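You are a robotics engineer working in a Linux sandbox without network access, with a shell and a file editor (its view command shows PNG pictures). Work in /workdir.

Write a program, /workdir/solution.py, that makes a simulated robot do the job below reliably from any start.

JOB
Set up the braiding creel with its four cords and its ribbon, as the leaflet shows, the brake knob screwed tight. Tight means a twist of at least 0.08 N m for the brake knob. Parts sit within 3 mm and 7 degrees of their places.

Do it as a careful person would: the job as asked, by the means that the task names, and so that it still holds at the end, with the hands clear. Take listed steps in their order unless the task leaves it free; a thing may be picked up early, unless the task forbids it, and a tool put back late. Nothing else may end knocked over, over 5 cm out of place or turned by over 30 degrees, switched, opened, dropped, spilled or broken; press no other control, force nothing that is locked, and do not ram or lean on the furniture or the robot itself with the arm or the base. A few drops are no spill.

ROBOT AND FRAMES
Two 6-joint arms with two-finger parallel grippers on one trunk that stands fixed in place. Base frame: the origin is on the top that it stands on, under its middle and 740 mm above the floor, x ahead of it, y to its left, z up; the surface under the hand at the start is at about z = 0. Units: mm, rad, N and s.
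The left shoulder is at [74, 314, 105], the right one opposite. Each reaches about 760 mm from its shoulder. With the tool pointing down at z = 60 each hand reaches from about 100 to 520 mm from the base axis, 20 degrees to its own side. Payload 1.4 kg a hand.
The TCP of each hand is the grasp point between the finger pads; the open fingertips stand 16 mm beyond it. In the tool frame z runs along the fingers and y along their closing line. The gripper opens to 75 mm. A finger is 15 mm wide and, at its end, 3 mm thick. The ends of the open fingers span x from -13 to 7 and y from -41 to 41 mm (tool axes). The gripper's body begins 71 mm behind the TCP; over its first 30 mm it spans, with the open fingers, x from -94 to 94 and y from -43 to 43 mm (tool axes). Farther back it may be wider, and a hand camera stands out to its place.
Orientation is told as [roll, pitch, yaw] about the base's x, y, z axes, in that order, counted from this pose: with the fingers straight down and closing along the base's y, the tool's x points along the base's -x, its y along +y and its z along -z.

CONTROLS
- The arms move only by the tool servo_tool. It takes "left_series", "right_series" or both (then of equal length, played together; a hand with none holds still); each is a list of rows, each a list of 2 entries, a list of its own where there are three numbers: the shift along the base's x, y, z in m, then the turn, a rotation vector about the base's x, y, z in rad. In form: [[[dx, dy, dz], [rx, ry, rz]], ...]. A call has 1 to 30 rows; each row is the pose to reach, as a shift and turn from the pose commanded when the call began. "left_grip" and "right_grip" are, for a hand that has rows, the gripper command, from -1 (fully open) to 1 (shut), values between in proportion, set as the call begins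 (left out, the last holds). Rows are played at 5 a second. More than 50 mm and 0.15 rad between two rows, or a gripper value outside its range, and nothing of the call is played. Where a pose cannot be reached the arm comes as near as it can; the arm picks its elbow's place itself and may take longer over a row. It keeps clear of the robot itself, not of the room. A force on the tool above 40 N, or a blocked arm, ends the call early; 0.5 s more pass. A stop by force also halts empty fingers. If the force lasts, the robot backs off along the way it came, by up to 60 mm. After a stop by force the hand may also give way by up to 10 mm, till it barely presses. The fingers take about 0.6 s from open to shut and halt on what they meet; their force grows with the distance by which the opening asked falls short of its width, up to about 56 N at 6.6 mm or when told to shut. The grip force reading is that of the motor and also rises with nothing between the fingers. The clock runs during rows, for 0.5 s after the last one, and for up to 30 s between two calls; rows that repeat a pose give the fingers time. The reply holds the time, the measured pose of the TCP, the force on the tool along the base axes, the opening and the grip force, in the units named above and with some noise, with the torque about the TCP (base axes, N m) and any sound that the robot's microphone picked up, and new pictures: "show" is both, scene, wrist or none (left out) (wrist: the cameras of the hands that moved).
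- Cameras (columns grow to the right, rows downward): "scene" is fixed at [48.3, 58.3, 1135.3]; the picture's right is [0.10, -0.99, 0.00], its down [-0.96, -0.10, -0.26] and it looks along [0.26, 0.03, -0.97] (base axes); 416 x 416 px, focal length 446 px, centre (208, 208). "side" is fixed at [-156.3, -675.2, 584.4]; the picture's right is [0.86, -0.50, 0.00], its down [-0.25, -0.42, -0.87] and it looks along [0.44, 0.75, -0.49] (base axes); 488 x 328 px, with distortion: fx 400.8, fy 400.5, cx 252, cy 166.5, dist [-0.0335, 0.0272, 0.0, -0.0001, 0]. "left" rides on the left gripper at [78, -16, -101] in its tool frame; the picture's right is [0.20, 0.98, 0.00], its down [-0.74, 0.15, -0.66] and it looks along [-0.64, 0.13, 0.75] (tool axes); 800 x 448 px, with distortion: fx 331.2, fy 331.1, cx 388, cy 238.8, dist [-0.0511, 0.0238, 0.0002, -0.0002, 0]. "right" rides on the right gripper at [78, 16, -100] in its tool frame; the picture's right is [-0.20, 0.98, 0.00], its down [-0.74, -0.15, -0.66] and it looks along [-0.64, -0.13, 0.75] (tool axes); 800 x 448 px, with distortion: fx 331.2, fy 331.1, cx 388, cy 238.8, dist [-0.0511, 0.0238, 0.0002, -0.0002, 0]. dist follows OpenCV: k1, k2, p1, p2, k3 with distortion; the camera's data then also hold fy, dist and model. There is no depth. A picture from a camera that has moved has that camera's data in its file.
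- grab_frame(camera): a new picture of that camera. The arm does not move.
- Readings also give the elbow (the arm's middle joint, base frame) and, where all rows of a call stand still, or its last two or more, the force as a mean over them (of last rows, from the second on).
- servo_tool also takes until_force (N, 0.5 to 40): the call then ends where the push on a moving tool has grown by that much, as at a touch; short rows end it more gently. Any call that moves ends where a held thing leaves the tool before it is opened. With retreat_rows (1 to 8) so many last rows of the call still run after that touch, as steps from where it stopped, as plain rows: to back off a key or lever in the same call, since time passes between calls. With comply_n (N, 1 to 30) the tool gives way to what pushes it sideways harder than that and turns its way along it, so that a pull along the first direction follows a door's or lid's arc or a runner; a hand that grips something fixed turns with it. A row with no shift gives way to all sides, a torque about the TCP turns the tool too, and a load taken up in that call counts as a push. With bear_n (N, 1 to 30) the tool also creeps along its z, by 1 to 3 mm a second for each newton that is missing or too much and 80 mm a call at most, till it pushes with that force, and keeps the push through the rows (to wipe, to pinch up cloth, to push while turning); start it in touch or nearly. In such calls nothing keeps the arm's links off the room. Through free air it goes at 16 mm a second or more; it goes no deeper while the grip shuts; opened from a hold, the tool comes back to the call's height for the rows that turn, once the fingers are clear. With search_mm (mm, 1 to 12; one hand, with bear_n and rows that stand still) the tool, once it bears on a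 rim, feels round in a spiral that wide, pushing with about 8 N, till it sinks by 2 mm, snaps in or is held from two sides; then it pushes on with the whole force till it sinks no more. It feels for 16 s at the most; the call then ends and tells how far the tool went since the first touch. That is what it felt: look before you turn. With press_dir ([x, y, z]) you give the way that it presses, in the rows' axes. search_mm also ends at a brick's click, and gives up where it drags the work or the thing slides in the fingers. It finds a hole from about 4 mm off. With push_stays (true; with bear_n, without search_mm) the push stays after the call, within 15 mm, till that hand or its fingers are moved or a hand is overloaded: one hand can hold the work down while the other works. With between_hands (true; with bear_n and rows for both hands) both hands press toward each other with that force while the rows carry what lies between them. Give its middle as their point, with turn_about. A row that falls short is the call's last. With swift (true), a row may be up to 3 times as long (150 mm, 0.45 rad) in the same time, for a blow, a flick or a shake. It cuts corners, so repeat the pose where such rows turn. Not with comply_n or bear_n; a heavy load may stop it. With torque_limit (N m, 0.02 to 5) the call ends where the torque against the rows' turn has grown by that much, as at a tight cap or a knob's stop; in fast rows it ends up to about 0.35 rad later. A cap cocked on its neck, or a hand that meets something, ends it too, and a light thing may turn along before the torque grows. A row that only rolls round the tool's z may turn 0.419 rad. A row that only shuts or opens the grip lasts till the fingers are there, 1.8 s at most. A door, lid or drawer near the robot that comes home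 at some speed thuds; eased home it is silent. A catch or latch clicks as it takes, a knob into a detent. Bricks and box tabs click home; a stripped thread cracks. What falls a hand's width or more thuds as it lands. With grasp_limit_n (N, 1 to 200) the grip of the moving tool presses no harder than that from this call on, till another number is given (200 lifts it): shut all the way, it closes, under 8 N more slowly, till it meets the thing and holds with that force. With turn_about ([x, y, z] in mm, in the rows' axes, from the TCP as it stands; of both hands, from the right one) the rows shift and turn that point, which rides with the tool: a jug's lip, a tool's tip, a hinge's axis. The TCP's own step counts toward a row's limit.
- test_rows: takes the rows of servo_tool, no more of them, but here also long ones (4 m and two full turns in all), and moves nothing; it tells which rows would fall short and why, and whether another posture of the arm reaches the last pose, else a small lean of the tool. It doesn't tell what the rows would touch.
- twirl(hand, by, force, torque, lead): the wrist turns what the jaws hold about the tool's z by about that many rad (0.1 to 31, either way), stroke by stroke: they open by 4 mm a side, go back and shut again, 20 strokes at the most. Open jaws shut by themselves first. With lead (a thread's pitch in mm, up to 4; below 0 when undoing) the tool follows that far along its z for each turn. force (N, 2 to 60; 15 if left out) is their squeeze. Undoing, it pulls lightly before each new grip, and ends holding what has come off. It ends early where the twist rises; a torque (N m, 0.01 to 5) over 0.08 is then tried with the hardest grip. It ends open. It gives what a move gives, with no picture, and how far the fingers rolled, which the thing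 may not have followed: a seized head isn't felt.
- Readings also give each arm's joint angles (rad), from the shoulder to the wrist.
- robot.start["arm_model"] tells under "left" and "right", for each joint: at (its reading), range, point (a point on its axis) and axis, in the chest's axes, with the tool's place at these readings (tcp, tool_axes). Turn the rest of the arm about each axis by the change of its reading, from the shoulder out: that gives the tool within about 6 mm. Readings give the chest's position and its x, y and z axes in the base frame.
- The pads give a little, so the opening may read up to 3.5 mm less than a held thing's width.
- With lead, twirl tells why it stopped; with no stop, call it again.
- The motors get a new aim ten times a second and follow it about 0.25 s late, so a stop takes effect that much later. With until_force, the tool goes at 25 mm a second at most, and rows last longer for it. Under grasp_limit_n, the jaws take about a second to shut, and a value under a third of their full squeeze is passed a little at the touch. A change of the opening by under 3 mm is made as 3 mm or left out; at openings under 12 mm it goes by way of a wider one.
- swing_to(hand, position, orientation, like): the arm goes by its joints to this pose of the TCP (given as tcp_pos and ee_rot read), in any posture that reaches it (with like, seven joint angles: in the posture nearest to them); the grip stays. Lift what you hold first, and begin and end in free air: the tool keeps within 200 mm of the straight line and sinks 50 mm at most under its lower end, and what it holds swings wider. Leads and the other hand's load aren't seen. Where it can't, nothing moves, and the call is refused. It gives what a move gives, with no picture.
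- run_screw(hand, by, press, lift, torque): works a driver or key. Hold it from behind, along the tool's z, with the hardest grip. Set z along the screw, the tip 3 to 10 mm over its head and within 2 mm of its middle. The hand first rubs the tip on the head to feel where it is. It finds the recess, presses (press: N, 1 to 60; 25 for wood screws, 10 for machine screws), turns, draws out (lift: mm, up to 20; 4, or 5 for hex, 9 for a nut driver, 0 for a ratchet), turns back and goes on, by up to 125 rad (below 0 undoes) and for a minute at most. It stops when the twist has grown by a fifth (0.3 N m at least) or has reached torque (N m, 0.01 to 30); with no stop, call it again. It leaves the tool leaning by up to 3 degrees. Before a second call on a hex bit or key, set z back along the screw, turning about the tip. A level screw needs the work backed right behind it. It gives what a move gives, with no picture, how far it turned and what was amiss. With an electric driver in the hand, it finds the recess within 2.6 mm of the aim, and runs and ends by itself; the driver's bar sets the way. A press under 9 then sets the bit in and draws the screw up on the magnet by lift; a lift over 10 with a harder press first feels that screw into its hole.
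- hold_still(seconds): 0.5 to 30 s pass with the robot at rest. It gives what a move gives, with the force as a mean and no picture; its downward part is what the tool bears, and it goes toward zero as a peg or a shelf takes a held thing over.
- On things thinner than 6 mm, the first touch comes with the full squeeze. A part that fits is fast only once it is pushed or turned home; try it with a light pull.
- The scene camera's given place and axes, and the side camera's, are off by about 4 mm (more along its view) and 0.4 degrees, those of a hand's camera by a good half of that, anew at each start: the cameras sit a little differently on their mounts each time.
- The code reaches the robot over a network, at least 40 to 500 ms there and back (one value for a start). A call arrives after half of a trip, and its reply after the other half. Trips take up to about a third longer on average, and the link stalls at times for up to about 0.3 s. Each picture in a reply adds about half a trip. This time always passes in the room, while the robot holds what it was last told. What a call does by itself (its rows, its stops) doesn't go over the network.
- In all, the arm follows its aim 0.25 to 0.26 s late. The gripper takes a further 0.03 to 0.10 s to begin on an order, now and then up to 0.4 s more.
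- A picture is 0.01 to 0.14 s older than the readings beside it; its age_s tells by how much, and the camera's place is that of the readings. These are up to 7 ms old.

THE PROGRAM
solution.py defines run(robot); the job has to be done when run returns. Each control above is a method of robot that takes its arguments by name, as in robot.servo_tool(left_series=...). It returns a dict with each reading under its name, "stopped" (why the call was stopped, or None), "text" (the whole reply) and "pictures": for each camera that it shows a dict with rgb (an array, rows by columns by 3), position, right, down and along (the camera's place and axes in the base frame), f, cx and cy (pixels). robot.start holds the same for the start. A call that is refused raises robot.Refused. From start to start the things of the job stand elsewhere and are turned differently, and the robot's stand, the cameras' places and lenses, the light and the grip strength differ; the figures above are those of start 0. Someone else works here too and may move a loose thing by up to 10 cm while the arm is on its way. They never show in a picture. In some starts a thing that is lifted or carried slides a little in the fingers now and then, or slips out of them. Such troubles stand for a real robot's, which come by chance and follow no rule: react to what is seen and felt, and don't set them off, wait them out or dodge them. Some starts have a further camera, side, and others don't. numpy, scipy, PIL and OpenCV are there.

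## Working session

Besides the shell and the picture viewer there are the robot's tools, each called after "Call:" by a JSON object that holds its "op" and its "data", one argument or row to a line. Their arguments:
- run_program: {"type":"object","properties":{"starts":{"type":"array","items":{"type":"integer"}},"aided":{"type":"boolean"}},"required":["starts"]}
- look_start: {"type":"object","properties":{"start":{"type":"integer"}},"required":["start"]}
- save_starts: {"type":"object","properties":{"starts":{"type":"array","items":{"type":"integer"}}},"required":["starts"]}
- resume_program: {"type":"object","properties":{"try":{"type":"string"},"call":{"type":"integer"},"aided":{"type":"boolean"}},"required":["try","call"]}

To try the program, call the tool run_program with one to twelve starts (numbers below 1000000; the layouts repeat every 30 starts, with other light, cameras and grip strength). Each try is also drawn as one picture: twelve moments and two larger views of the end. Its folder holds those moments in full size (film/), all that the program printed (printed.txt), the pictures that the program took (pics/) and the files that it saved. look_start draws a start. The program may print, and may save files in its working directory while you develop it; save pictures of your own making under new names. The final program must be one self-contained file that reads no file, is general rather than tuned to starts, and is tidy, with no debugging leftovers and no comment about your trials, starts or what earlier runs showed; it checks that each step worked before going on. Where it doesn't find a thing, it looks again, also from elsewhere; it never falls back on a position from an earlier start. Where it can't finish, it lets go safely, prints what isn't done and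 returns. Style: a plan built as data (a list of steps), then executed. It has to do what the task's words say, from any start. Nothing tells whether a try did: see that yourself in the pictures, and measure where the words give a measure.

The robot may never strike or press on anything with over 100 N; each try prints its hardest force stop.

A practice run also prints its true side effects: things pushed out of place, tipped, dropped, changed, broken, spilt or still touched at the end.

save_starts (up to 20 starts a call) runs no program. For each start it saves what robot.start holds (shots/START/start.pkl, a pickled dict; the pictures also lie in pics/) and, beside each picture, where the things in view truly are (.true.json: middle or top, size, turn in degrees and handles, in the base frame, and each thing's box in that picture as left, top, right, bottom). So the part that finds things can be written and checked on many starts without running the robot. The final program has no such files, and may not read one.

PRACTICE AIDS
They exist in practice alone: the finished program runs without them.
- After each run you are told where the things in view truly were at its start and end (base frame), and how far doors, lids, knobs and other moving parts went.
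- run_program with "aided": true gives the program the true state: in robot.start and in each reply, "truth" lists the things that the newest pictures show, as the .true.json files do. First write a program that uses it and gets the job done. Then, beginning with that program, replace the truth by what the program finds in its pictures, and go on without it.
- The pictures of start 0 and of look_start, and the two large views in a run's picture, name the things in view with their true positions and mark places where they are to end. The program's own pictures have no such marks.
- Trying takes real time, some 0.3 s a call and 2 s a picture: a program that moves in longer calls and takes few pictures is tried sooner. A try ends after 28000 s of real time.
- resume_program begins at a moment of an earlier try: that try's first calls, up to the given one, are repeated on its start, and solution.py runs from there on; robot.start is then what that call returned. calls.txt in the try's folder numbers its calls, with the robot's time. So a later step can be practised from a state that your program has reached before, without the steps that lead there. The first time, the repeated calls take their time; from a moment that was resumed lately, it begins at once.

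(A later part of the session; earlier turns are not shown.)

```bash
cd /workdir; cat src/a_head.py src/b_shapes.py src/c_models.py
```

```text
"""Sets up the braiding creel as its leaflet shows.

The arms' readings are a few degrees off, so every fine move is guided by the hand's camera:
edge models of the creel, of the parts and of the fingers are fitted to its pictures.
Lengths are in mm, angles in rad, poses are 4 x 4 matrices in the creel's frame:
its origin is on the table under the middle of the base, x runs along the base, z up.
"""
from collections import Counter
from contextlib import suppress
from copy import copy
from dataclasses import dataclass, replace
from functools import cache
from itertools import accumulate, product

import cv2
import numpy as np
from scipy import ndimage
from scipy.spatial import ConvexHull
from scipy.spatial.transform import Rotation

X, Y, Z = np.eye(3)
TOOL_DOWN = np.diag([-1.0, 1.0, -1.0])


class Trouble(Exception):
    """A step did not work out."""


class Stop(Trouble):
    """The robot ended a move early."""


# ---------------------------------------------------------------- poses

def unit(v):
    return v / np.maximum(np.linalg.norm(v, axis=-1, keepdims=True), 1e-9)


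def cross(a, b):
    return a[..., [1, 2, 0]] * b[..., [2, 0, 1]] - a[..., [2, 0, 1]] * b[..., [1, 2, 0]]


def turn(rotvec):
    return cv2.Rodrigues(np.asarray(rotvec, float))[0]


def turn_of(R):
    return Rotation.from_matrix(R).as_rotvec()


def turn_onto(a, b):
    """The shortest turn that takes the direction a to b."""
    return turn(unit(cross(a, b)) * np.arccos(np.clip(a @ b, -1, 1)))


def pose(p=(0, 0, 0), R=np.eye(3)):
    T = np.eye(4)
    T[:3, :3], T[:3, 3] = R, p
    return T


def inverse(T):
    return pose(-T[:3, 3] @ T[:3, :3], T[:3, :3].T)


def apply(T, points):
    return np.asarray(points) @ T[:3, :3].T + T[:3, 3]


def nudged(T, twist):
    """T shifted by twist[:3] and turned about its own origin by twist[3:]."""
    return pose(T[:3, 3] + twist[:3], turn(twist[3:]) @ T[:3, :3])


def gap(T, T0):
    """The twist that nudges T0 to T."""
    return np.r_[T[:3, 3] - T0[:3, 3], turn_of(T[:3, :3] @ T0[:3, :3].T)]


def raised(T, height):
    return pose(height * Z) @ T


def stride(T, T0):
    """The size of a move in mm, a turn counting as its arc at 200 mm."""
    return np.linalg.norm(gap(T, T0) * np.repeat([1, 200], 3))


def leaning(heading, tilt):
    """A tool that points down, its fingers leant by tilt toward the heading."""
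    return turn(heading * Z) @ turn(-tilt * Y) @ TOOL_DOWN
# ---------------------------------------------------------------- shapes

def stitches(a, b):
    """Points a millimetre apart from a to b, each followed by the line's direction."""
    n = max(int(np.linalg.norm(b - a)), 1)
    return np.c_[a + np.outer((np.arange(n) + 0.5) / n, b - a), np.tile(unit(b - a), (n, 1))]


class Shape:
    """Convex solids (for hiding and clearance) and the edges that show in a picture."""

    def __init__(self, swell=-0.2):
        self.solids, self.walls, self.creases, self.swell = [], [], np.zeros((0, 6)), swell
        self.low, self.high = np.full(3, np.inf), np.full(3, -np.inf)
        self.middle, self.reach = np.zeros(3), 0.0

    def enclose(self, corners):
        self.low, self.high = np.minimum(self.low, corners.min(axis=0)), np.maximum(self.high, corners.max(axis=0))
        self.middle, self.reach = (self.low + self.high) / 2, np.linalg.norm(self.high - self.low) / 2
        return self

    def hull(self, corners):
        corners = np.array(corners, float)
        self.solids.append((np.unique(ConvexHull(corners).equations.round(5), axis=0), None))
        return self.enclose(corners)

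    def block(self, xs, ys, zs):
        return self.hull([(x, y, z) for x in xs for y in ys for z in zs])

    def line(self, *points):
        points = np.array(points, float)
        self.creases = np.vstack([self.creases, *map(stitches, points[:-1], points[1:])])
        return self

    def frame(self, xs, ys, z):
        (x0, x1), (y0, y1) = xs, ys
        return self.line((x0, y0, z), (x1, y0, z), (x1, y1, z), (x0, y1, z), (x0, y0, z))

    def ring(self, radius, z, at=(0, 0)):
        a = np.linspace(0, 2 * np.pi, int(2 * np.pi * radius), endpoint=False)
        c, s = np.cos(a), np.sin(a)
        ring = np.c_[at[0] + radius * c, at[1] + radius * s, z + 0 * a, -s, c, 0 * a]
        self.creases = np.vstack([self.creases, ring])
        return self

    def drum(self, radius, z0, z1, at=(0, 0), rims=(0, 1), wall=True):
        self.solids.append((np.array([(0, 0, 1, -z1), (0, 0, -1, z0)], float), (np.array(at), radius)))
        self.enclose(np.array([(at[0] - radius, at[1] - radius, z0), (at[0] + radius, at[1] + radius, z1)]))
        if wall:
            self.walls.append((np.array(at, float), radius, z0, z1))
        for end in rims:
            self.ring(radius, (z0, z1)[end], at)
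        return self

    def edges(self, eye, angle):
        """Points along the edges, about that angle apart as seen from the eye, and their tangents."""
        edges = [self.creases]
        for at, radius, z0, z1 in self.walls:
            dx, dy = eye[:2] - at
            half = np.arccos(min(radius / np.hypot(dx, dy), 1))
            for a in np.arctan2(dy, dx) + np.array([-half, half]):
                xy = at + radius * np.array([np.cos(a), np.sin(a)])
                edges.append(stitches(np.r_[xy, z0], np.r_[xy, z1]))
        edges = np.vstack(edges)
        share = np.minimum(1 / (angle * np.linalg.norm(edges[:, :3] - eye, axis=1)), 1)
        edges = edges[np.diff(np.floor(np.cumsum(share)), prepend=0) > 0]
        return edges[:, :3], edges[:, 3:]

    def hides(self, points, eye, swell):
        """Which points lie behind the solids, these being swollen by that much."""
        rays, hidden = unit(eye - points), np.zeros(len(points), bool)
        near = np.linalg.norm(cross(points - self.middle, rays), axis=1) < self.reach + swell + 1
        if not near.any():
            return hidden
        p, d = points[near], rays[near]
        far = np.linalg.norm(eye - p, axis=1)
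        for planes, round_ in self.solids:
            rate = d @ planes[:, :3].T + 1e-9
            t = (swell - p @ planes[:, :3].T - planes[:, 3]) / rate
            enter = np.where(rate < 0, t, 0).max(axis=1)
            leave = np.where(rate > 0, t, far[:, None]).min(axis=1)
            if round_:
                o, a = p[:, :2] - round_[0], (d[:, :2] ** 2).sum(axis=1) + 1e-9
                b = (o * d[:, :2]).sum(axis=1)
                root = np.sqrt(np.maximum(b * b - a * ((o * o).sum(axis=1) - (round_[1] + swell) ** 2), 0))
                enter, leave = np.maximum(enter, (-b - root) / a), np.minimum(leave, (root - b) / a)
            hidden[near] |= leave > enter + 0.01
        return hidden

    def distance(self, points):
        """The distance of each point from the solids (a little short near corners)."""
        least = np.full(len(points), np.inf)
        for planes, round_ in self.solids:
            out = (points @ planes[:, :3].T + planes[:, 3]).max(axis=1)
            if round_:
                side = np.linalg.norm(points[:, :2] - round_[0], axis=1) - round_[1]
                out = np.where((out > 0) & (side > 0), np.hypot(out, side), np.maximum(out, side))
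            least = np.minimum(least, out)
        return least


class Body:
    """A shape at a pose."""

    def __init__(self, shape, T):
        self.shape, self.T = shape, T

    @property
    def p(self):
        return self.T[:3, 3]

    @property
    def axis(self):
        return self.T[:3, 2]

    @property
    def middle(self):
        return apply(self.T, self.shape.middle)

    def hides(self, points, eye, swell):
        back = inverse(self.T)
        return self.shape.hides(apply(back, points), apply(back, eye), swell)

    def distance(self, points):
        return self.shape.distance(apply(inverse(self.T), points))


def clearance(points, bodies, enough=30.0):
    """The least distance from the points to the bodies, as far as it is under enough."""
    for body in bodies:
        local = apply(inverse(body.T), points)
        local = local[((local > body.shape.low - enough) & (local < body.shape.high + enough)).all(axis=1)]
        if len(local):
            enough = min(enough, body.shape.distance(local).min())
    return enough




# ---------------------------------------------------------------- the creel, its parts and the hand

BOARD_TOP, RACK_TOP, HOLDER_TOP, PLATE_TOP, RAIL_TOP = 9.0, 25.3, 22.9, 33.0, 47.0
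BOARD, BLUE = ((-160, 160), (-500, 380)), ((-156.5, 156.5), (-496.3, 376.3))
PLATE, RAIL = ((-139.6, 139.6), (-69.7, 69.7)), ((-61.3, 61.3), (-62.6, -41.4))
RACK, HOLDER = ((20.4, 131), (119.7, 220.4)), ((58.5, 81.7), (-398.7, -271.3))
RACK_HOLES = [(x, y) for x in (40, 110) for y in (140, 200)]
HOLES = [(112, -12), (66, 40), (-66, 40), (-112, -12)]
POST, SLOT = (0, 15), (0, -52)
COMB_STORE = pose((*np.mean(HOLDER, axis=1), BOARD_TOP), turn(np.pi / 2 * Z))


def board_shape():
    """The work board with the spindles' rack and the comb's holder on it."""
    shape = Shape().block(*BOARD, (-20, BOARD_TOP)).frame(*BLUE, BOARD_TOP)
    for sides, top in ((RACK, RACK_TOP), (HOLDER, HOLDER_TOP)):
        shape.block(*sides, (BOARD_TOP, top)).frame(*sides, top)
    shape.frame(*HOLDER, BOARD_TOP + 0.3)
    for at in RACK_HOLES:
        shape.ring(5.4, RACK_TOP, at)
    return shape


def base_shape():
    """The creel's base: a plate with four holes, a slotted rail and a post with a stud."""
    shape = Shape().block(*PLATE, (BOARD_TOP, PLATE_TOP)).frame(*PLATE, PLATE_TOP)
    for at in HOLES:
        shape.ring(5.3, PLATE_TOP, at)
    shape.block(*RAIL, (PLATE_TOP, RAIL_TOP)).frame(*RAIL, RAIL_TOP)
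    shape.frame((-55.2, 55.2), (SLOT[1] - 5.8, SLOT[1] + 5.8), RAIL_TOP)
    shape.drum(11.6, PLATE_TOP, 65, POST, rims=(0,)).drum(17.8, 72, 72.8, POST, rims=(1,), wall=False)
    return shape.drum(4, 73, 111.7, POST, rims=(1,))


def fixtures():
    return [Body(shape, np.eye(4)) for shape in (board_shape(), base_shape())]


def leaflet_shape():
    """The leaflet, which leans back from its foot, and the room behind it."""
    shape = Shape().hull([(x, y, z) for y in (-210, 210) for x, z in ((0, 0), (0, 5), (150, 262), (190, 0))])
    return shape.line((150, -210, 262), (0, -210, 5), (0, 210, 5), (150, 210, 262))


def comb_shape():
    faces, end = (-3.8, 3.8), 54.8
    shape = Shape().block((-end, end), faces, (0, 35)).frame((-end, end), faces, 0.2)
    for side, y in product((-1, 1), faces):
        shape.line((side * end, y, 0.2), (side * end, y, 35), (side * end, 0, 35))
    for tooth in ((7.8, 20.5), (25.5, 37.7), (43, end)):
        for xs in np.outer((-1, 1), tooth):
            shape.block(xs, faces, (35, 53.8)).frame(xs, faces, 53.8)
            for x, y in product(xs, faces):
                shape.line((x, y, 35), (x, y, 53.8))
    return shape


def turned(*drums, bore=None):
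    """A round part: each drum is its radius, its two heights, the rims that show and whether its wall does."""
    shape = Shape()
    for radius, z0, z1, rims, wall in drums:
        shape.drum(radius, z0, z1, rims=rims, wall=wall)
    return shape.ring(bore, shape.high[2]) if bore else shape


@dataclass(eq=False)
class Kind:
    name: str
    count: int
    shape: Shape
    pinches: tuple      # where it may be pinched, the best first: x, z and its width there
    tint: tuple         # lightness, red over green and green over blue, as logarithms, beside the board's
    rests: tuple        # how it may lie other than upright: its tilt in degrees and the height of its middle

    @property
    def reversible(self):
        return self in (RIBBON, DISC, BOBBIN)


RIBBON = Kind("ribbon bobbin", 1, turned((27.9, 0.3, 1, (1,), False), (25.6, 1, 17, (), True),
                                         (27.9, 17, 17.8, (1,), False), bore=4.8),
              ((0, 8, 56),), (-0.5, 1.35, 0.2), ((20, 16), (50, 27), (90, 28)))
DISC = Kind("brake disc", 1, turned((18.8, 1.1, 10.2, (0, 1), True), bore=4.8),
            ((0, 6, 38),), (-1.1, 0.15, 0.14), ((20, 11), (50, 18), (90, 19)))
KNOB = Kind("brake knob", 1, turned((10.8, 0.2, 7, (0,), True), (15.7, 7, 19, (0,), True),
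                                    (13.9, 19, 20.7, (1,), False)),
            ((0, 13, 32),), (-0.1, 0.3, 1.0), ((25, 14), (55, 15), (90, 16), (155, 15), (180, 10.5)))
SPINDLE = Kind("spindle", 4, turned((4.9, 1.5, 16, (0,), True), (11.9, 16, 25.6, (0, 1), True),
                                    (4.9, 25.6, 82.4, (0,), True), (3.9, 82.4, 83.6, (1,), False)),
               ((0, 62, 10), (0, 53, 10), (0, 20, 24), (0, 3, 10)), (0.15, 0.28, 0.45), ((63, 23), (98, 10)))
BOBBIN = Kind("cord bobbin", 4, turned((22, 0.1, 3.3, (0, 1), False), (21.2, 3.3, 45.6, (), True),
                                       (22, 45.6, 49.4, (0, 1), False), bore=6.2),
              ((0, 33, 44),), (0.15, 0.22, 0.35), ((20, 30), (90, 22)))
COMB = Kind("comb", 1, comb_shape(), ((-31, 28, 8), (0, 28, 8)), (0.15, 0.18, 0.25), ())
KINDS = (COMB, RIBBON, KNOB, DISC, BOBBIN, SPINDLE)


class Part(Body):
    def __init__(self, kind, T):
        super().__init__(kind.shape, T)
        self.kind, self.seat, self.flat = kind, None, True


PINCH = np.array([-2.0, 0, 8])      # the middle of the fingertips' pads in the tool frame
FINGER = np.array([(15, -9, 2.5), (-12, -26, 7.5), (-42, -50, 20), (-62, -94, 26), (-72, -94, 26)])  # z, back, thick
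MOUNTS = {side: pose((78.2, -16.2 * sign, -101.3), Rotation.from_matrix(
    [[0.203 * sign, -0.739, -0.643], [0.979, 0.153 * sign, 0.133 * sign], [0, -0.657, 0.754]]).as_matrix())
    for side, sign in (("left", 1), ("right", -1))}


@cache
def hand_shape(width):
    """The fingers at that opening and the gripper's body, in the tool frame."""
    shape = Shape(swell=2.5).block((-94, 6), (-50, 50), (-85, -60))
    for side in (-1, 1):
        for ends in zip(FINGER, FINGER[1:]):
            shape.hull([(x, side * (width / 2 + y), z)
                        for z, back, thick in ends for x in (back, 6.5) for y in (0, thick)])
    return shape


@cache
def hand_points(width):
    """Points all over the fingers, the gripper's body, its motor and its camera."""
    points = []
    for z in np.arange(15, -62, -6.0):
        back, thick = (np.interp(-z, -FINGER[:, 0], FINGER[:, column]) for column in (1, 2))
        points += [(x, side * (width / 2 + y), z) for x in np.linspace(back, 7, int(3 - back / 10))
                   for y in (0, thick) for side in (-1, 1)]
    points += product(np.linspace(-94, 7, 9), np.linspace(-50, 50, 9), [-60])
    points += product((-94, -44, 7), (-50, 0, 50), [-90])
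    points += product((-78, -44, -10), (-32, 0, 32), (-130, -170, -210))
    points += product((70, 86, 102), (-36, -18, 0, 18, 36), (-88, -125))
    points += product((25, 40, 55), (-16, 0, 16), [-115])
    return np.array(points, float)


def finger_edges(width):
    shape = Shape()
    for side in (-1, 1):
        for line in ([(6.4, 2.4, 14.1), (7.9, 5.4, -9.2)], [(7.9, 5.4, -12.2), (8.7, 20.2, -50)],
                     [(6.4, 2.4, 14.1), (6.4, 0, 14.1), (-5.5, 0, 14.4), (-25.5, 0, -12), (-40.3, 0, -35)]):
            shape.line(*[(x, side * (width / 2 + y), z) for x, y, z in line])
    return shape
```

```bash
cd /workdir; cat src/d_view.py src/e_search.py
```

```text
# ---------------------------------------------------------------- pictures and edge fitting

def blurred(image, sigma):
    return cv2.GaussianBlur(image, (0, 0), sigma)


def sample(image, uv):
    """Bilinear lookup of an array of pixel positions."""
    flat = np.asarray(uv, np.float32).reshape(-1, 2)
    padded = np.pad(flat, ((0, 512 - len(flat) % 512), (0, 0))).reshape(-1, 512, 2)
    got = cv2.remap(image, padded, None, cv2.INTER_LINEAR, borderMode=cv2.BORDER_CONSTANT)
    return got.reshape(-1, *image.shape[2:])[:len(flat)].reshape(*uv.shape[:-1], *image.shape[2:])


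class View:
    """A picture with its camera's pose T, and the hand that rides with that camera."""

    def __init__(self, picture):
        axes = np.array([picture["right"], picture["down"], picture["along"]]).T
        self.T = pose(picture["position"], Rotation.from_matrix(axes).as_matrix())
        self.focal = np.array([picture["f"], picture.get("fy", picture["f"])])
        self.centre = np.array([picture["cx"], picture["cy"]]) - 0.5
        self.dist = np.array(picture.get("dist", np.zeros(5)), float)
        self.size = np.array(picture["rgb"].shape[1::-1])
        self.riders, self.placed = [], False
        self.rgb = rgb = blurred(picture["rgb"].astype(np.float32), 0.8)
        r, g, b = cv2.split(rgb)
        colours = cv2.merge([(r + g + b) / 3, r - b, g - (r + b) / 2])
        self.slopes = np.dstack([cv2.Sobel(colours, -1, *d, scale=1 / 8) for d in ((1, 0), (0, 1))])
        self.slopes /= blurred(rgb.max(axis=2), 4)[..., None] + 25
        r, g, b = cv2.split(np.log(rgb + 10))
        self.tints = cv2.merge([(r + g + b) / 3, r - g, g - b])

    @property
    def p(self):
        return self.T[:3, 3]

    def project(self, points):
        v = (points - self.p) @ self.T[:3, :3]
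        xy = np.clip(v[..., :2] / np.maximum(v[..., 2:], 1), -3, 3)
        x, y = xy[..., :1], xy[..., 1:]
        k1, k2, p1, p2, k3 = self.dist
        r2 = x * x + y * y
        bent = xy * (1 + r2 * (k1 + r2 * (k2 + r2 * k3)) + 2 * p1 * y + 2 * p2 * x) + r2 * [p2, p1]
        return bent * self.focal + self.centre

    def rays(self, uv):
        """The directions of these pixels in the camera's frame."""
        xy = cv2.undistortPoints(((uv - self.centre) / self.focal)[:, None], np.eye(3), self.dist)[:, 0]
        return unit(np.c_[xy, np.ones(len(xy))])

    def inside(self, uv, border=3):
        return ((uv > border) & (uv < self.size - 1 - border)).all(axis=-1)

    def sees(self, points, others, own=None):
        """Which points are in the picture and behind none of the bodies, nor behind the hand."""
        seen = self.inside(self.project(points))
        covers = [(b, -0.2 if b is own else b.shape.swell) for b in others]
        covers += [(Body(shape, self.T @ T), shape.swell) for shape, T in self.riders]
        for body, swell in covers:
            if seen.any():
                seen[seen] = ~body.hides(points[seen], self.p, swell)
        return seen

    def outline(self, body, others=(), pixels=4.0):
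        """The body's visible edge points, their pixels and the edges' normals in the picture."""
        points, tangents = body.shape.edges(apply(inverse(body.T), self.p), pixels / self.focal[0])
        points, tangents = apply(body.T, points), tangents @ body.T[:3, :3].T
        seen = self.sees(points, [body] + [b for b in others if b is not body], body)
        points, uv = points[seen], self.project(points[seen])
        along = unit(self.project(points + 0.2 * tangents[seen]) - uv)
        return points, uv, along[:, ::-1] * [1, -1]

    def strength(self, uv, normals):
        """How strongly the colour changes across the normals rather than along the edges."""
        g = sample(self.slopes, uv)
        nx, ny = normals[..., :1], normals[..., 1:]
        across = np.linalg.norm(g[..., :3] * nx + g[..., 3:] * ny, axis=-1)
        along = np.linalg.norm(g[..., :3] * ny - g[..., 3:] * nx, axis=-1)
        return np.maximum(across - 0.7 * along, 0)

    def crossings(self, uv, normals, span):
        """The edges met within span pixels along each normal: their offsets and weights."""
        steps = np.arange(-span, span + 0.1, 0.5)
        s = self.strength(uv[:, None] + steps[:, None] * normals[:, None], normals[:, None])
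        left, mid, right = s[:, :-2], s[:, 1:-1], s[:, 2:]
        offsets = steps[1:-1] + 0.25 * (right - left) / np.maximum(2 * mid - left - right, 1e-6)
        weights = np.where((mid > left) & (mid >= right), mid ** 2 / (mid ** 2 + 0.03 ** 2), 0)
        weights *= np.sqrt(mid / (mid.max(axis=1, keepdims=True) + 1e-6))
        best = np.argsort(-weights, axis=1)[:, :5]
        return np.take_along_axis(offsets, best, 1), np.take_along_axis(weights, best, 1)

    def support(self, bodies, others):
        """How many of the bodies' visible edge points the picture bears out, and how many there are."""
        borne = count = 0
        for body in bodies:
            _, uv, normals = self.outline(body, others)
            if len(uv):
                offsets, weights = self.crossings(uv, normals, 3)
                borne, count = borne + (weights * (np.abs(offsets) < 1.5)).max(axis=1).sum(), count + len(uv)
        return np.array([borne, count])

    def share(self, body, others):
        """The share of a body's visible edges that the picture bears out."""
        borne, count = self.support([body], others)
        return borne / (count + 5)


def firmness(mm, rad):
    """The information matrix of a pose that is known to these standard deviations."""
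    return np.diag(1 / np.r_[np.broadcast_to(mm, 3), np.broadcast_to(rad, 3)] ** 2)


def fit(pairs, free, others=(), blurs=(6, 3, 1.5, 0.8), guesses=()):
    """Moves the free views and bodies until the edges of each (view, body) pair lie on the picture's.

    free maps each of them to the firmness of its present pose; guesses may pair some of them
    with another pose to search from. Returns their covariances.
    """
    slot = {m: slice(6 * i, 6 * i + 6) for i, m in enumerate(free)}
    start = {m: m.T for m in free}
    prior = np.zeros((6 * len(free),) * 2)
    for m in free:
        prior[slot[m], slot[m]] = free[m]
    for m, T in guesses:
        m.T = T
    normal = prior
    for blur in blurs:
        rows, offsets, weights = [], [], []
        for view, body in pairs:
            points, uv, normals = view.outline(body, others)
            if len(points) == 0:
                continue
            pull = np.stack([((view.project(points + 0.1 * e) - uv) * normals).sum(axis=1) / 0.1
                             for e in (X, Y, Z)], axis=1)
            row = np.zeros((len(points), len(prior)))
            for m, sign in ((body, 1), (view, -1)):
                if m in free:
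                    row[:, slot[m]] = sign * np.c_[pull, cross(points - m.p, pull)]
            found = view.crossings(uv, normals, np.ceil(2.5 * blur + 1))
            rows.append(row), offsets.append(found[0]), weights.append(found[1])
        if not rows:
            break
        rows, offsets, weights = np.vstack(rows), np.vstack(offsets), np.vstack(weights)
        moved = np.concatenate([gap(m.T, start[m]) for m in free])
        step = np.zeros(len(prior))
        for _ in range(8):
            like = weights * np.exp(-0.5 * ((offsets - (rows @ step)[:, None]) / blur) ** 2)
            like /= (like.sum(axis=1, keepdims=True) + 0.15) * (blur + 0.4) ** 2
            normal = prior + rows.T @ (rows * like.sum(axis=1)[:, None])
            step = np.linalg.solve(normal, rows.T @ (like * offsets).sum(axis=1) - prior @ moved)
        for m in free:
            m.T = nudged(m.T, step[slot[m]])
    spread = np.linalg.inv(normal)
    return {m: spread[slot[m], slot[m]] for m in free}




def match_board(view, spread, seed=0):
    """The camera pose, within that covariance of the view's, that best explains the board's blue."""
    eye, cell, origin = view.p, 4.0, (100, 165)
    face = np.zeros((300, 200), np.float32)

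    def paint(xs, ys, heights, value):
        corners = np.array([(x, y, z) for x in xs for y in ys for z in heights], float)
        flat = eye[:2] + (corners - eye)[:, :2] * ((BOARD_TOP - eye[2]) / (corners[:, 2:] - eye[2]))
        cv2.fillConvexPoly(face, cv2.convexHull((flat / cell + origin).round().astype(np.int32)), value)

    paint(*BLUE, [BOARD_TOP], 1)
    paint(*PLATE, [BOARD_TOP, PLATE_TOP], 0)
    paint(*RACK, [BOARD_TOP, RACK_TOP], 0)
    step = view.size[0] // 80
    uv = np.mgrid[4:view.size[0] - 4:step, 4:view.size[1] - 4:step].reshape(2, -1).T.astype(float)
    rays = view.rays(uv)
    clear = view.sees(apply(view.T, 160 * rays), [])
    rays = rays[clear].astype(np.float32)
    blue = -sample(cv2.blur(view.tints, (step, step)), uv[clear])[:, 1:].sum(axis=1)
    blue = np.tanh((blue - np.mean(np.percentile(blue, (25, 93)))) / 0.2)
    root, rng = np.linalg.cholesky(spread), np.random.default_rng(seed)
    mean, scatter = np.zeros(6), 2 * np.eye(6)
    for blur in np.geomspace(8, 1.2, 18):
        pattern = blurred(face, blur) - blurred(face, 8 + 2 * blur)
        draws = rng.multivariate_normal(mean, scatter, 200)
        cameras = np.array([nudged(view.T, root @ d) for d in draws], np.float32)
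        ways, eyes = rays @ cameras[:, :3, :3].transpose(0, 2, 1), cameras[:, None, :3, 3]
        hits = eyes[..., :2] + ways[..., :2] * (BOARD_TOP - eyes[..., 2:]) / np.minimum(ways[..., 2:], -1e-3)
        expected = sample(pattern, hits / cell + origin)
        scores = (expected * blue).sum(axis=1) / (np.linalg.norm(expected, axis=1) + 1)
        best = draws[np.argsort(0.002 * scores.max() * (draws ** 2).sum(axis=1) - scores)[:25]]
        scatter = 0.3 * scatter + 0.7 * (best - mean).T @ (best - mean) / len(best)
        mean = best.mean(axis=0)
    return nudged(view.T, root @ mean)
# ---------------------------------------------------------------- searching pictures for parts

TABLE = ((-230, 240), (-570, 500))
RESTING = firmness((5, 5, 0.2), (0.002, 0.002, 0.05))


def ground(xy):
    """The height of what a loose part would rest on at these places."""
    height = np.zeros(len(xy))
    for sides, top in ((BOARD, BOARD_TOP), (RACK, RACK_TOP), (PLATE, PLATE_TOP)):
        low, high = np.transpose(sides)
        height[((xy > low) & (xy < high)).all(axis=1)] = top
    return height


def flipped(kind, T):
    """The pose with the part's ends exchanged."""
    return T @ pose(2 * kind.shape.middle, turn(np.pi * X))


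def apart(kind, T, other):
    """How far apart the ends of a part are at two poses."""
    ends = kind.shape.middle + np.outer((-0.5, 0.5), (X if kind is COMB else Z) * (kind.shape.high - kind.shape.low))
    a, b = apply(T, ends), apply(other, ends)
    return min(np.abs(a - b).max(), np.abs(a - b[::-1]).max() if kind.reversible or kind is COMB else np.inf)


def lying(kind, xy, azimuth):
    """The pose of a round part on its side, its thickest place over xy."""
    way, radius = np.array([np.cos(azimuth), np.sin(azimuth)]), kind.shape.high[0]
    under, under_tip = ground(np.array([xy, xy + 57 * way]))
    thickest, slope = (25, (under + radius - under_tip - 4.9) / 57.5) if kind is SPINDLE else (kind.shape.middle[2], 0)
    return pose((*xy, under + radius), turn(azimuth * Z) @ turn((np.pi / 2 + slope) * Y)) @ pose(-thickest * Z)


def resting_poses(part):
    """The poses near the part's own in which it stands or lies flat on something."""
    kind, xy = part.kind, part.middle[:2]
    if abs(part.axis[2]) < 0.6 and kind is not COMB:
        xy = apply(part.T, 25 * Z)[:2] if kind is SPINDLE else xy
        poses = [lying(kind, xy, np.arctan2(part.axis[1], part.axis[0]))]
        if kind is SPINDLE:
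            return poses
    else:
        poses = []
    heights = {ground(xy[None])[0]} | {z for z in (0, BOARD_TOP) if abs(part.p[2] - z) < 4}
    poses += [pose((*xy, z), turn(np.arctan2(part.T[1, 0], part.T[0, 0]) * Z)) for z in heights]
    return poses + [flipped(KNOB, T) for T in poses if kind is KNOB]


@cache
def templates(kind):
    """For each 10 degrees from its axis, points and tangents of the edges that show of a part, about its middle."""
    shape, found = kind.shape, []
    for angle in np.radians(np.arange(0, 181, 10)):
        eye = shape.middle + 350 * np.array([0.001, np.sin(angle), np.cos(angle)])
        points, tangents = shape.edges(eye, 0.002)
        length = np.linalg.norm(cross(tangents, unit(eye - points)), axis=1)
        length *= ~shape.hides(points, eye, -0.2) & ((kind is not COMB) | (points[:, 2] > 34))
        picks = np.searchsorted(np.cumsum(length), (np.arange(40) + 0.5) / 40 * length.sum())
        found.append(np.vstack([points[picks] - shape.middle, tangents[picks]]))
    return np.array(found, np.float32)


def core(kind):
    """Points well inside a part, about its middle."""
    if kind is SPINDLE:
        return np.outer((-25, -10, 10, 25), Z)
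    if kind is COMB:
        return np.outer((-49, -14, 14, 49), X) + 10 * Z
    return 0.6 * kind.shape.high[0] * np.array([X, Y, -X, -Y])


class Search:
    """Rates many poses of a part at once by those edges and colours that nothing known explains."""

    def __init__(self, views, known):
        self.views, self.known, self.grain, self.open = views, [], {}, {}
        for view in views:
            gx, gy = view.slopes[..., :3], view.slopes[..., 3:]
            grain = np.dstack([(gx * gx - gy * gy).sum(axis=2), 2 * (gx * gy).sum(axis=2)])
            self.grain[view] = grain / (blurred((view.slopes ** 2).sum(axis=2), 2.5)[..., None] + 0.015 ** 2)
            uv = np.mgrid[2:view.size[0]:4, 2:view.size[1]:4].T.astype(float)
            clear = view.sees(apply(view.T, 160 * view.rays(uv.reshape(-1, 2))), []).reshape(uv.shape[:2])
            self.open[view] = cv2.resize(clear.astype(np.float32), tuple(view.size))
        for body in known:
            self.explain(body)

    def explain(self, body):
        self.known.append(body)
        for view, mask in self.open.items():
            uv = view.outline(body, self.known, 1.5)[1].round().astype(np.int32)
            for spot in uv.tolist():
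                cv2.circle(mask, spot, 2, 0, -1)
            if isinstance(body, Part) and len(uv) > 2:
                cv2.fillConvexPoly(mask, cv2.convexHull(uv), 0)

    def layers(self, kind, blur):
        """For each view an image of how well the colours suit the kind and one of the edges, each with its mask."""
        tint, layers = np.array(kind.tint, np.float32), []
        spread = np.r_[0.7, 0.09 + 0.15 * tint[1:]].astype(np.float32)
        for view, mask in self.open.items():
            like = np.exp(-0.5 * (((view.tints - tint) / spread) ** 2).sum(axis=2))
            edges = blurred(self.grain[view] * mask[..., None], blur) * (0.3 + 0.3 * blur)
            layers.append((view, np.dstack([like * mask, mask]), np.dstack([edges, mask])))
        return layers

    @staticmethod
    def rate(kind, layers, middles, frames):
        """A mark from 0 to about 1 for each place of the part's middle; a frame's rows are the part's axes."""
        total, weight = np.zeros(len(middles)), np.full(len(middles), 0.5)
        for view, likeness, edges in layers:
            centre = view.project(middles)
            seen = np.flatnonzero(view.inside(centre))
            way, R = view.p - middles[seen], frames[seen]
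            R[:, 0] = unit(R[:, 0] * (way * R[:, 1]).sum(axis=1)[:, None] if kind is COMB else cross(way, R[:, 2]))
            R[:, 1] = cross(R[:, 2], R[:, 0])
            angles = np.degrees(np.arccos(np.clip((unit(way) * R[:, 2]).sum(axis=1), -1, 1)))
            centre = centre[seen, None].astype(np.float32)
            to_pixels = (view.project(middles[seen, None] + R) - centre).astype(np.float32)
            colour = sample(likeness, centre + core(kind) @ to_pixels).sum(axis=1)
            marks = templates(kind)[(angles / 10).round().astype(int)] @ to_pixels
            got, u, v = sample(edges, centre + marks[:, :40]), marks[:, 40:, 0], marks[:, 40:, 1]
            agreement = (got[..., 0] * (v * v - u * u) - got[..., 1] * 2 * u * v) / (u * u + v * v + 1e-6)
            worth = np.minimum(view.focal[0] / np.linalg.norm(way, axis=1), 1) ** 2
            total[seen] += worth * agreement.mean(axis=1) * (colour[:, 0] + 0.05) / (colour[:, 1] + 0.15)
            weight[seen] += worth * got[..., 2].mean(axis=1)
        return total / weight

    def scan(self, kind, area):
        """The best few of a grid of resting poses, as middles and frames."""
        xy = np.mgrid[slice(*area[0], 5.0), slice(*area[1], 5.0)].reshape(2, -1).T
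        layers, found, kept = self.layers(kind, 2.5), [], []
        for tilt, height in ((0, kind.shape.middle[2]), *kind.rests):
            places = np.c_[xy, ground(xy) + height]
            if kind is SPINDLE and tilt == 0:
                places = np.vstack([places, np.c_[RACK_HOLES + HOLES, [52] * 4 + [59] * 4]])
            sums = sum(sample(blurred(likeness, 1.5), view.project(places)) for view, likeness, _ in layers)
            places = places[sums[:, 0] > 0.3 * sums[:, 1] + 0.1]
            step = 15 if kind is COMB else 360 if tilt % 180 == 0 else 15 if kind is SPINDLE else 45
            for azimuth in np.radians(np.arange(0, 180 if kind is COMB else 360, step)):
                R = (turn(azimuth * Z) @ turn(np.radians(tilt) * X)).T
                marks = self.rate(kind, layers, places, np.tile(R, (len(places), 1, 1)))
                found += [(marks[i], places[i], R) for i in np.argsort(-marks)[:200]]
        for _, place, R in sorted(found, key=lambda f: -f[0]):
            if len(kept) < 60 and all(np.linalg.norm(place - p) + 15 * np.linalg.norm(R - Q) > 14 for p, Q in kept):
                kept.append((place, R))
        return kept

    def candidates(self, kind, area):
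        """The likeliest poses of such a part within the area, the best first."""
        kept, rng = self.scan(kind, area), np.random.default_rng(0)
        if not kept:
            return []
        middles, frames = map(np.array, zip(*kept))
        for blur in (2.5, 1.2):
            layers = self.layers(kind, blur)
            for size in blur * np.geomspace(1.2, 0.4, 5):
                steps = np.vstack([np.zeros(6), size * rng.normal(size=(29, 6))])
                places = middles + steps[:, None, :3]
                turns = frames @ Rotation.from_rotvec(steps[:, 3:] / kind.shape.reach).as_matrix()[:, None]
                marks = self.rate(kind, layers, places.reshape(-1, 3), turns.reshape(-1, 3, 3)).reshape(30, -1)
                marks -= places[..., 2] < np.abs(turns[..., 2, 2]) * kind.shape.middle[2]
                best = marks.argmax(axis=0), np.arange(len(middles))
                middles, frames, marks = places[best], turns[best], marks[best]
        return [pose(middles[i], frames[i].T) @ pose(-kind.shape.middle) for i in np.argsort(-marks) if marks[i] > 0.06]

    def credit(self, part):
        """The share of the part's edges that the views bear out; none where it would be inside something."""
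        borne, count = sum(view.support([part], self.known) for view in self.views)
        return borne / (count + 20) * (clearance(apply(part.T, core(part.kind) + part.shape.middle), self.known) > 1)

    def fitted(self, kind, T, firm):
        part = Part(kind, T)
        fit([(view, part) for view in self.views], {part: firm}, self.known, (3, 2, 1.2, 0.8))
        return part

    def sunk(self, part):
        """How far the part would reach into the table or into something known."""
        points = apply(part.T, part.shape.creases[::3, :3])
        return -min(clearance(points, self.known, 0), points[:, 2].min())

    def settled(self, kind, T):
        """The part near T: resting flat, unless another pose fits clearly better."""
        free = self.fitted(kind, T, firmness(4, 0.15))
        options = [free] + [self.fitted(kind, T, RESTING) for T in resting_poses(free)]
        doubts = [0.08 + 0.15 * (free.axis[2] > 0.975) + 0.03 * max(self.sunk(free) - 3, 0)] + [0] * len(options)
        part = options[np.argmax([self.credit(p) - d - 0.05 * (p.axis[2] < 0.9) for p, d in zip(options, doubts)])]
        part.flat = part is not free
        if part.axis[2] < -0.1 and kind.reversible:
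            part.T = flipped(kind, part.T)
        return part

    def leads(self, kind, count, area=TABLE, likely=()):
        """That many finds that may be such a part, and those at the likely poses, the best first."""
        leads = [self.fitted(kind, T, firmness((1, 1, 3), 0.01)) for T in likely]
        tried = [lead.T for lead in leads if self.credit(lead) > 0.55]
        for T in self.candidates(kind, area):
            if len(tried) < count and all(apart(kind, T, other) > 15 for other in tried):
                tried.append(T)
                leads.append(self.settled(kind, T))
        return sorted(leads, key=self.credit, reverse=True)
```

```bash
cd /workdir; cat src/f_arm.py src/g_bench.py
```

```text
# ---------------------------------------------------------------- arms

JOINTS = [0, 1, 3, 4, 5, 6]     # the six of the seven listed joints that move
OFFSET, FLEX, PLAY, STAND, TIP, STRAY = (slice(i, i + 6) for i in range(0, 36, 6))
STRAY_SIZE = np.repeat([0.7, 0.002], 3)
FIRST_SPREAD = np.diag(np.r_[[0.045] * 6, [0.015] * 6, [0.0015] * 6, 18, 12, 6, [0.015] * 3,
                             [2] * 3, [0.005] * 3, STRAY_SIZE] ** 2)
FRICTION = np.array([[4, 3, 12, 9, 11, 13], [0, 11, 0, 14, 8, 0]]) / 1000       # plain, and for each unit of lever
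DROOP = np.array([[0, 3, -3, 0, 0, 0], [0, -5, 0, -16, -21, -25]]) / 1000


def shifted(lever):
    """Maps a twist about one point to the same twist about a point that far from it."""
    M = np.eye(6)
    M[:3, 3:] = cross(np.eye(3), lever).T
    return M


class Linkage:
    """An arm's geometry, with a Kalman filter over the ways in which its readings are off."""

    def __init__(self, start, side, stand):
        """stand is the pose of the robot's base frame."""
        model, chest = start["arm_model"][side], stand @ pose(start["chest position"])
        self.zero, self.range = np.array(model["at"])[JOINTS], np.array(model["range"])[JOINTS]
        self.axes = unit(np.array(model["axis"])[JOINTS]) @ chest[:3, :3].T
        self.pivots = apply(chest, model["point"])[JOINTS]
        self.flange = chest @ pose(model["tcp"], Rotation.from_matrix(np.transpose(model["tool_axes"])).as_matrix())
        self.stand = stand
        self.screws = np.zeros((6, 4, 4))
        self.screws[:, :3, :3] = cross(np.eye(3), self.axes[:, None])
        self.screws[:, :3, 3] = cross(self.pivots, self.axes)
        self.errors = np.zeros(36)
        self.errors[PLAY] = -0.001
        self.spread = FIRST_SPREAD.copy()

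    def chain(self, q):
        """The nominal tool pose at these joint angles, its Jacobian and the joints' places."""
        a = (q - self.zero)[:, None, None]
        frames = np.array(list(accumulate(
            np.eye(4) + np.sin(a) * self.screws + (1 - np.cos(a)) * self.screws @ self.screws, np.matmul)))
        T = frames[-1] @ self.flange
        axes = (frames[:, :3, :3] @ self.axes[..., None])[..., 0]
        pivots = (frames[:, :3, :3] @ self.pivots[..., None])[..., 0] + frames[:, :3, 3]
        return T, np.hstack([cross(axes, T[:3, 3] - pivots), axes]).T, pivots

    def angles(self, T, q):
        """The joint angles near q for a nominal tool pose, or None."""
        scale = np.repeat([1, 200], 3)
        for _ in range(25):
            now, jacobian, _ = self.chain(q)
            miss, jacobian = gap(T, now) * scale, jacobian * scale[:, None]
            if np.abs(miss).max() < 0.01:
                return q
            step = np.linalg.solve(jacobian.T @ jacobian + 4 * np.eye(6), jacobian.T @ miss)
            q = q + step * min(1, 0.5 / np.abs(step).max())
        return None

    def heading(self, p):
        """The direction from the shoulder to a point."""
        return np.arctan2(p[1] - self.pivots[0, 1], p[0] - self.pivots[0, 0])

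    def levers(self, q):
        return -self.chain(q)[1][2] / 300

    def bias(self, q, lean):
        """How far the links lie from the motors' readings, having last moved the way of lean."""
        return self.errors[OFFSET] + self.errors[FLEX] * self.levers(q) + self.errors[PLAY] * lean

    def ends(self):
        """The errors of the shoulder's place and of the tool's on the wrist."""
        shoulder = pose(self.pivots[1])
        return nudged(shoulder, self.errors[STAND]) @ inverse(shoulder), nudged(np.eye(4), self.errors[TIP])

    def tool_at(self, q):
        """The true tool pose at these true joint angles."""
        stand, tip = self.ends()
        return nudged(stand @ self.chain(q)[0] @ tip, self.errors[STRAY])

    def solve(self, T, q=None, margin=0.04):
        """The true joint angles for a true tool pose, or None where it is out of reach."""
        stand, tip = self.ends()
        if q is None:
            swing = self.heading(T[:3, 3]) - self.heading(self.pivots[3])
            roll = (np.arctan2(-T[0, 1], T[1, 1]) - self.heading(T[:3, 3]) + np.pi) % (2 * np.pi) - np.pi
            q = np.array([self.zero[0] + swing * self.axes[0, 2], 0.4, 1.3, 1.1, np.pi / 2, roll])
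        q = self.angles(inverse(stand) @ nudged(T, -self.errors[STRAY]) @ inverse(tip), q)
        return q if q is not None and self.leeway(q) > margin else None

    def posture(self, heading, shoulder, elbow, roll):
        """Joint angles with the wrist bent far down; the heading counts outward from straight ahead."""
        q = np.array([-heading, shoulder, elbow, 1.47, np.pi / 2, roll])
        return q + self.bias(q, 0) * (0, 0, 0, 1, 0, 0)

    def leeway(self, q):
        """How far the nearest joint is from its limit."""
        read = q - self.bias(q, 0)
        return min((read - self.range[:, 0]).min(), (self.range[:, 1] - read).min())

    def sensitivity(self, q, lean, point):
        """How the errors shift and turn a point that rides with the tool."""
        T, jacobian, _ = self.chain(q)
        return shifted(point - T[:3, 3]) @ np.hstack([
            jacobian, jacobian * self.levers(q), jacobian * lean, shifted(T[:3, 3] - self.pivots[1]),
            np.kron(np.eye(2), T[:3, :3]), np.eye(6)])

    def travelled(self, distance):
        """The error that the model leaves unexplained changes along the way."""
        keep = np.ones(36)
        keep[STRAY] = np.exp(-distance / 150)
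        self.errors *= keep
        self.spread *= np.outer(keep, keep)
        self.spread[STRAY, STRAY] += np.diag((1 - keep[STRAY] ** 2) * STRAY_SIZE ** 2)

    def learn(self, H, expected, twist, left):
        """Takes in that a pose of covariance expected was found off by twist, with covariance left."""
        gain = self.spread @ H.T @ np.linalg.inv(expected)
        self.errors += gain @ twist
        self.spread -= gain @ (expected - left) @ gain.T


class Arm(Linkage):
    """Moves an arm along true joint angles, leading each joint by what its friction holds back."""

    def __init__(self, robot, side, stand):
        super().__init__(robot.start, side, stand)
        self.robot, self.side = robot, side
        self.lean = np.zeros(6)
        self.trim = np.zeros((2, 6))
        self.held, self.grasp, self.stopped = None, np.eye(4), True
        self.take(robot.start)
        self.aim = self.read
        self.mount = self.find_mount(View(robot.start["pictures"][side]))

    def find_mount(self, view):
        """The camera's pose on the hand, from where the fingers show in its picture."""
        view.T, fingers = MOUNTS[self.side], Body(finger_edges(self.width), np.eye(4))
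        fit([(view, fingers)], {view: firmness(2.5, 0.004)}, blurs=(8, 5, 3, 2, 1))
        return view.T

    def take(self, reply):
        self.reply, self.width = reply, reply[self.side + "_width"]
        R = Rotation.from_euler("xyz", reply[self.side + "_ee_rot"]).as_matrix() @ TOOL_DOWN
        rough = np.array(reply[self.side + "_joint angles"])[JOINTS]
        self.read = self.angles(self.stand @ pose(reply[self.side + "_tcp_pos"], R), rough)
        return reply

    @property
    def q(self):
        return self.read + self.bias(self.read + self.bias(self.read, self.lean), self.lean)

    @property
    def tool(self):
        return self.tool_at(self.q)

    def told(self, aim):
        """The tool pose that the robot is told for these aims of its motors."""
        return inverse(self.stand) @ self.chain(aim)[0]

    def settle_aim(self):
        """Tells the robot its present pose outright, since rows count from what it was last told."""
        aim = self.read + self.lag(self.q, np.zeros(6))
        T = self.told(aim)
        rpy = Rotation.from_matrix(T[:3, :3] @ TOOL_DOWN).as_euler("xyz")
        self.take(self.robot.swing_to(hand=self.side, position=T[:3, 3].tolist(), orientation=rpy.tolist(),
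                                      like=list(self.reply[self.side + "_joint angles"])))
        self.aim, self.stopped = aim, False

    def send(self, aims, width=None, **options):
        """Plays the motors' aims as rows."""
        steps = [self.aim]
        for aim in aims:
            size = np.linalg.norm(gap(self.told(aim), self.told(steps[-1])).reshape(2, 3), axis=1)
            steps += list(np.linspace(steps[-1], aim, int(max(size / (45, 0.13))) + 2)[1:])
        poses = [self.told(aim) for aim in steps]
        if width is not None:
            options[self.side + "_grip"] = 1 - width / 37.5
        for first in range(0, len(poses) - 1, 30):
            twists = [gap(T, poses[first]) for T in poses[first + 1:first + 31]]
            options[self.side + "_series"] = [[(t[:3] / 1000).tolist(), t[3:].tolist()] for t in twists]
            reply = self.take(self.robot.servo_tool(**options))
            if reason := reply["stopped"] or ("out of reach" in reply["text"] and "it fell short"):
                self.aim, self.stopped = self.read, True
                raise Stop(f"the {self.side} arm was stopped: {reason}")
        self.aim = steps[-1]

    def lag(self, q, push):
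        """How far each motor's aim has to lead it when pushed that way (-1, 0 or 1)."""
        levers = self.levers(q)
        return (DROOP[0] + DROOP[1] * levers + push * (FRICTION[0] + FRICTION[1] * np.abs(levers))
                + (self.trim[0] * (1 - push) + self.trim[1] * (1 + push)) / 2)

    def follow(self, path, free=True, **options):
        """Goes through these joint angles; in free air it also learns the joints' lag."""
        before, aims = self.tool, []
        last, run = self.q, np.zeros(6)
        for q in path:
            step = np.where(np.abs(q - last) > 0.001, q - last, 0)
            run, last = np.where(run * step < 0, 0, run) + step, last + step
            self.lean = np.where(run, np.sign(run), self.lean)
            aims.append(q - self.bias(q, self.lean) + self.lag(q, np.sign(run)))
        self.send(aims + aims[-1:], **options)
        surprise = self.aim - self.read - self.lag(last, np.sign(run))
        for j in np.flatnonzero(free * np.abs(run) > 0.002):
            self.trim[int(run[j] > 0), j] += 0.4 * np.clip(surprise[j], -0.008, 0.008)
        self.travelled(stride(self.tool, before))

    def reachable(self, poses):
        """Joint angles for these tool poses in turn, as far as they are in reach."""
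        path = [self.q]
        for T in poses:
            if (q := self.solve(T, path[-1], margin=0.02)) is None:
                break
            path.append(q)
        return path[1:]

    def line(self, goal, step):
        """Tool poses along the straight way to the goal."""
        start = self.tool
        shares = np.linspace(0, 1, int(stride(goal, start) / step) + 2)[1:]
        return [nudged(start, share * gap(goal, start)) for share in shares]

    def trace(self, poses, least=1.0, **options):
        """Takes the tool through these poses, of which at least that share has to be in reach."""
        path = self.reachable(poses)
        if len(path) < least * len(poses):
            raise Trouble(f"the {self.side} arm cannot reach there")
        self.follow(path, **options)

    def go(self, goal, step=30, **options):
        self.trace(self.line(goal, step), **options)

    def grip(self, width, **options):
        """Opens or shuts the fingers, the arm at rest."""
        self.send([self.aim] * 5, width=width, **options)

    def picture(self):
        """A new view of the hand's camera, posed as the filter expects it."""
        self.send([self.aim], show="wrist")
        view = View(self.reply["pictures"][self.side])
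        view.T = self.tool @ self.mount
        view.riders = [(hand_shape(round(self.width)), inverse(self.mount))]
        return view
# ---------------------------------------------------------------- what is where

BLUE_SPOTS = np.array(list(product(range(-145, 150, 20), range(-490, 370, 20), [BOARD_TOP])))
CLOSE = (6, 4, 2.5, 1.5, 1, 0.7)


class Bench:
    """The fixtures, the leaflet and the parts as last seen."""

    def __init__(self, picture, seats):
        """Finds the robot's own stand from a fixed camera's picture of the board."""
        self.fixtures, self.seats, self.parts, self.blues, self.setbacks = fixtures(), seats, [], {}, Counter()
        self.leaflet = Body(leaflet_shape(), pose((BOARD[0][1] + 15, np.mean(BOARD[1]), 0)))
        view = View(picture)
        given, options = view.T, []
        for seed in range(4):
            view.T = pose((-350, -130, 0)) @ given
            spread = np.linalg.inv(firmness((70, 70, 1), (0.001, 0.001, 0.1)))
            T = match_board(view, spread, seed) @ inverse(given)
            stand = pose(T[:3, 3] * (1, 1, 0), turn(turn_of(T[:3, :3]) * Z))
            self.scene = stand @ given
            options.append((self.overview(picture).support(self.fixtures, self.fixtures)[0], stand, self.scene))
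        _, self.stand, self.scene = max(options, key=lambda option: option[0])

    @property
    def bodies(self):
        return [*self.fixtures, self.leaflet, *self.parts]

    def loose(self, kind=None):
        return [part for part in self.parts if not part.seat and kind in (None, part.kind)]

    def empty(self, seats):
        return [seat for seat in seats if all(part.seat is not seat for part in self.parts)]

    def missing(self, kind):
        return kind.count - sum(part.kind is kind for part in self.parts)

    def balance(self, view, camera):
        """Counts the view's tints from the board's blue."""
        spots = BLUE_SPOTS[view.sees(BLUE_SPOTS, self.bodies)]
        if view.placed and len(spots) > 150:
            self.blues[camera] = np.median(sample(view.tints, view.project(spots)), axis=0)
        view.tints -= self.blues.get(camera, 0)

    def overview(self, picture):
        """The fixed camera's view, fitted to the board and the base."""
        view = View(picture)
        view.T, view.placed = self.scene, True
        fit([(view, b) for b in self.fixtures], {view: firmness((6, 6, 5), 0.007)}, self.bodies, (4, 3, 2, 1, 0.7))
        self.scene = view.T
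        self.balance(view, "scene")
        return view

    def look(self, arm):
        """Takes a picture with the hand's camera and learns from it where the hand truly is."""
        view = arm.picture()
        start, H = view.T, arm.sensitivity(arm.q, arm.lean, view.p)
        marks, options = self.fixtures + [p for p in self.parts if p.seat and p.kind is SPINDLE], []
        if arm.held:
            arm.held.T = arm.tool @ arm.grasp
        for seed, more in enumerate((0, 0, 0.002, 0.02, 0.02, 0.2, 0.2)):
            view.T, spread = start, arm.spread + more * FIRST_SPREAD
            expected = H @ spread @ H.T + np.linalg.inv(firmness(0.25, 0.0008))
            doubt = view.focal[0] * np.sqrt(np.diag(expected) @ np.repeat([200.0 ** -2, 1], 3) / 3)
            guesses = [(view, match_board(view, expected, seed))] if doubt > 8 else []
            blurs = np.geomspace(np.clip(1.5 * doubt, 2, 6) + 2 * (seed > 0), 0.7, 6)
            left = fit([(view, b) for b in marks], {view: np.linalg.inv(expected)}, self.bodies, blurs, guesses)[view]
            borne, count = view.support(marks, self.bodies)
            options.append((borne - 0.5 * count - 60 * (doubt > 8) - 30 * (more > 0), view.T, spread, expected, left))
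            if borne > 0.72 * count or count < 120:
                break
        merit, view.T, spread, expected, left = max(options, key=lambda option: option[0])
        if merit > 0:
            arm.spread, view.placed = spread, True
            arm.learn(H, expected, gap(view.T, start), left)
        else:
            view.T = start
        self.balance(view, arm.side)
        if arm.held:
            arm.held.T = view.T @ inverse(arm.mount) @ arm.grasp
        return view

    def locate(self, part, view, firm, blurs=CLOSE, guesses=()):
        """Fits a part to the view; returns the share of its edges that are borne out."""
        fit([(view, part)], {part: firm}, self.bodies, blurs, guesses)
        return view.share(part, self.bodies)

    def relocate(self, part, view, expected, ways):
        """Fits a part in several ways, each a handicap, a firmness and blurs; keeps the best and returns its share."""
        guess, options = part.T, []
        for handicap, firm, blurs in ways:
            part.T = expected
            options.append((self.locate(part, view, firm, blurs, [(part, guess)]) - handicap, part.T))
        share, part.T = max(options, key=lambda option: option[0])
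        return share

    def find_leaflet(self, views):
        options = []
        for y in np.arange(-200, 60, 25):
            leaflet = Body(self.leaflet.shape, pose((BOARD[0][1] + 28, y, 0)))
            fit([(view, leaflet) for view in views], {leaflet: firmness((15, 15, 0.5), (0.002, 0.002, 0.04))},
                self.fixtures, (12, 8, 5, 3, 1.5))
            options.append((sum(view.support([leaflet], self.fixtures)[0] for view in views), leaflet))
        self.leaflet = max(options, key=lambda option: option[0])[1]

    def follow_base(self, views):
        """Finds the base anew in case it was pushed; its seats and the fitted parts go with it."""
        (board, base), firm = self.fixtures, firmness((15, 15, 0.05), (0.0005, 0.0005, 0.08))
        for shift in sorted(product(range(-90, 91, 30), range(-90, 91, 30), [0]), key=np.linalg.norm):
            twin = Body(base.shape, pose(shift) @ base.T)
            fit([(view, twin) for view in views], {twin: firm}, [board], (14, 10, 6, 4, 2.5, 1.5, 1, 0.7))
            borne, count = sum(view.support([twin], [board]) for view in views)
            if borne > 0.55 * count:
                twist = gap(twin.T, base.T) * (1, 1, 0, 0, 0, 1)
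                move = nudged(base.T, twist) @ inverse(base.T)
                for thing in [base, *self.seats, *self.parts] if stride(twin.T, base.T) > 1.2 else []:
                    thing.T = move @ thing.T
                return

    def room(self, points, but=None):
        """How far the points are from what is fast and from what could be knocked over."""
        fast = self.fixtures + [p for p in self.parts if p.seat and p is not but]
        loose = [p for p in self.loose() if p is not but] + [self.leaflet]
        return min(clearance(points, fast), points[:, 2].min()), clearance(points, loose)
```

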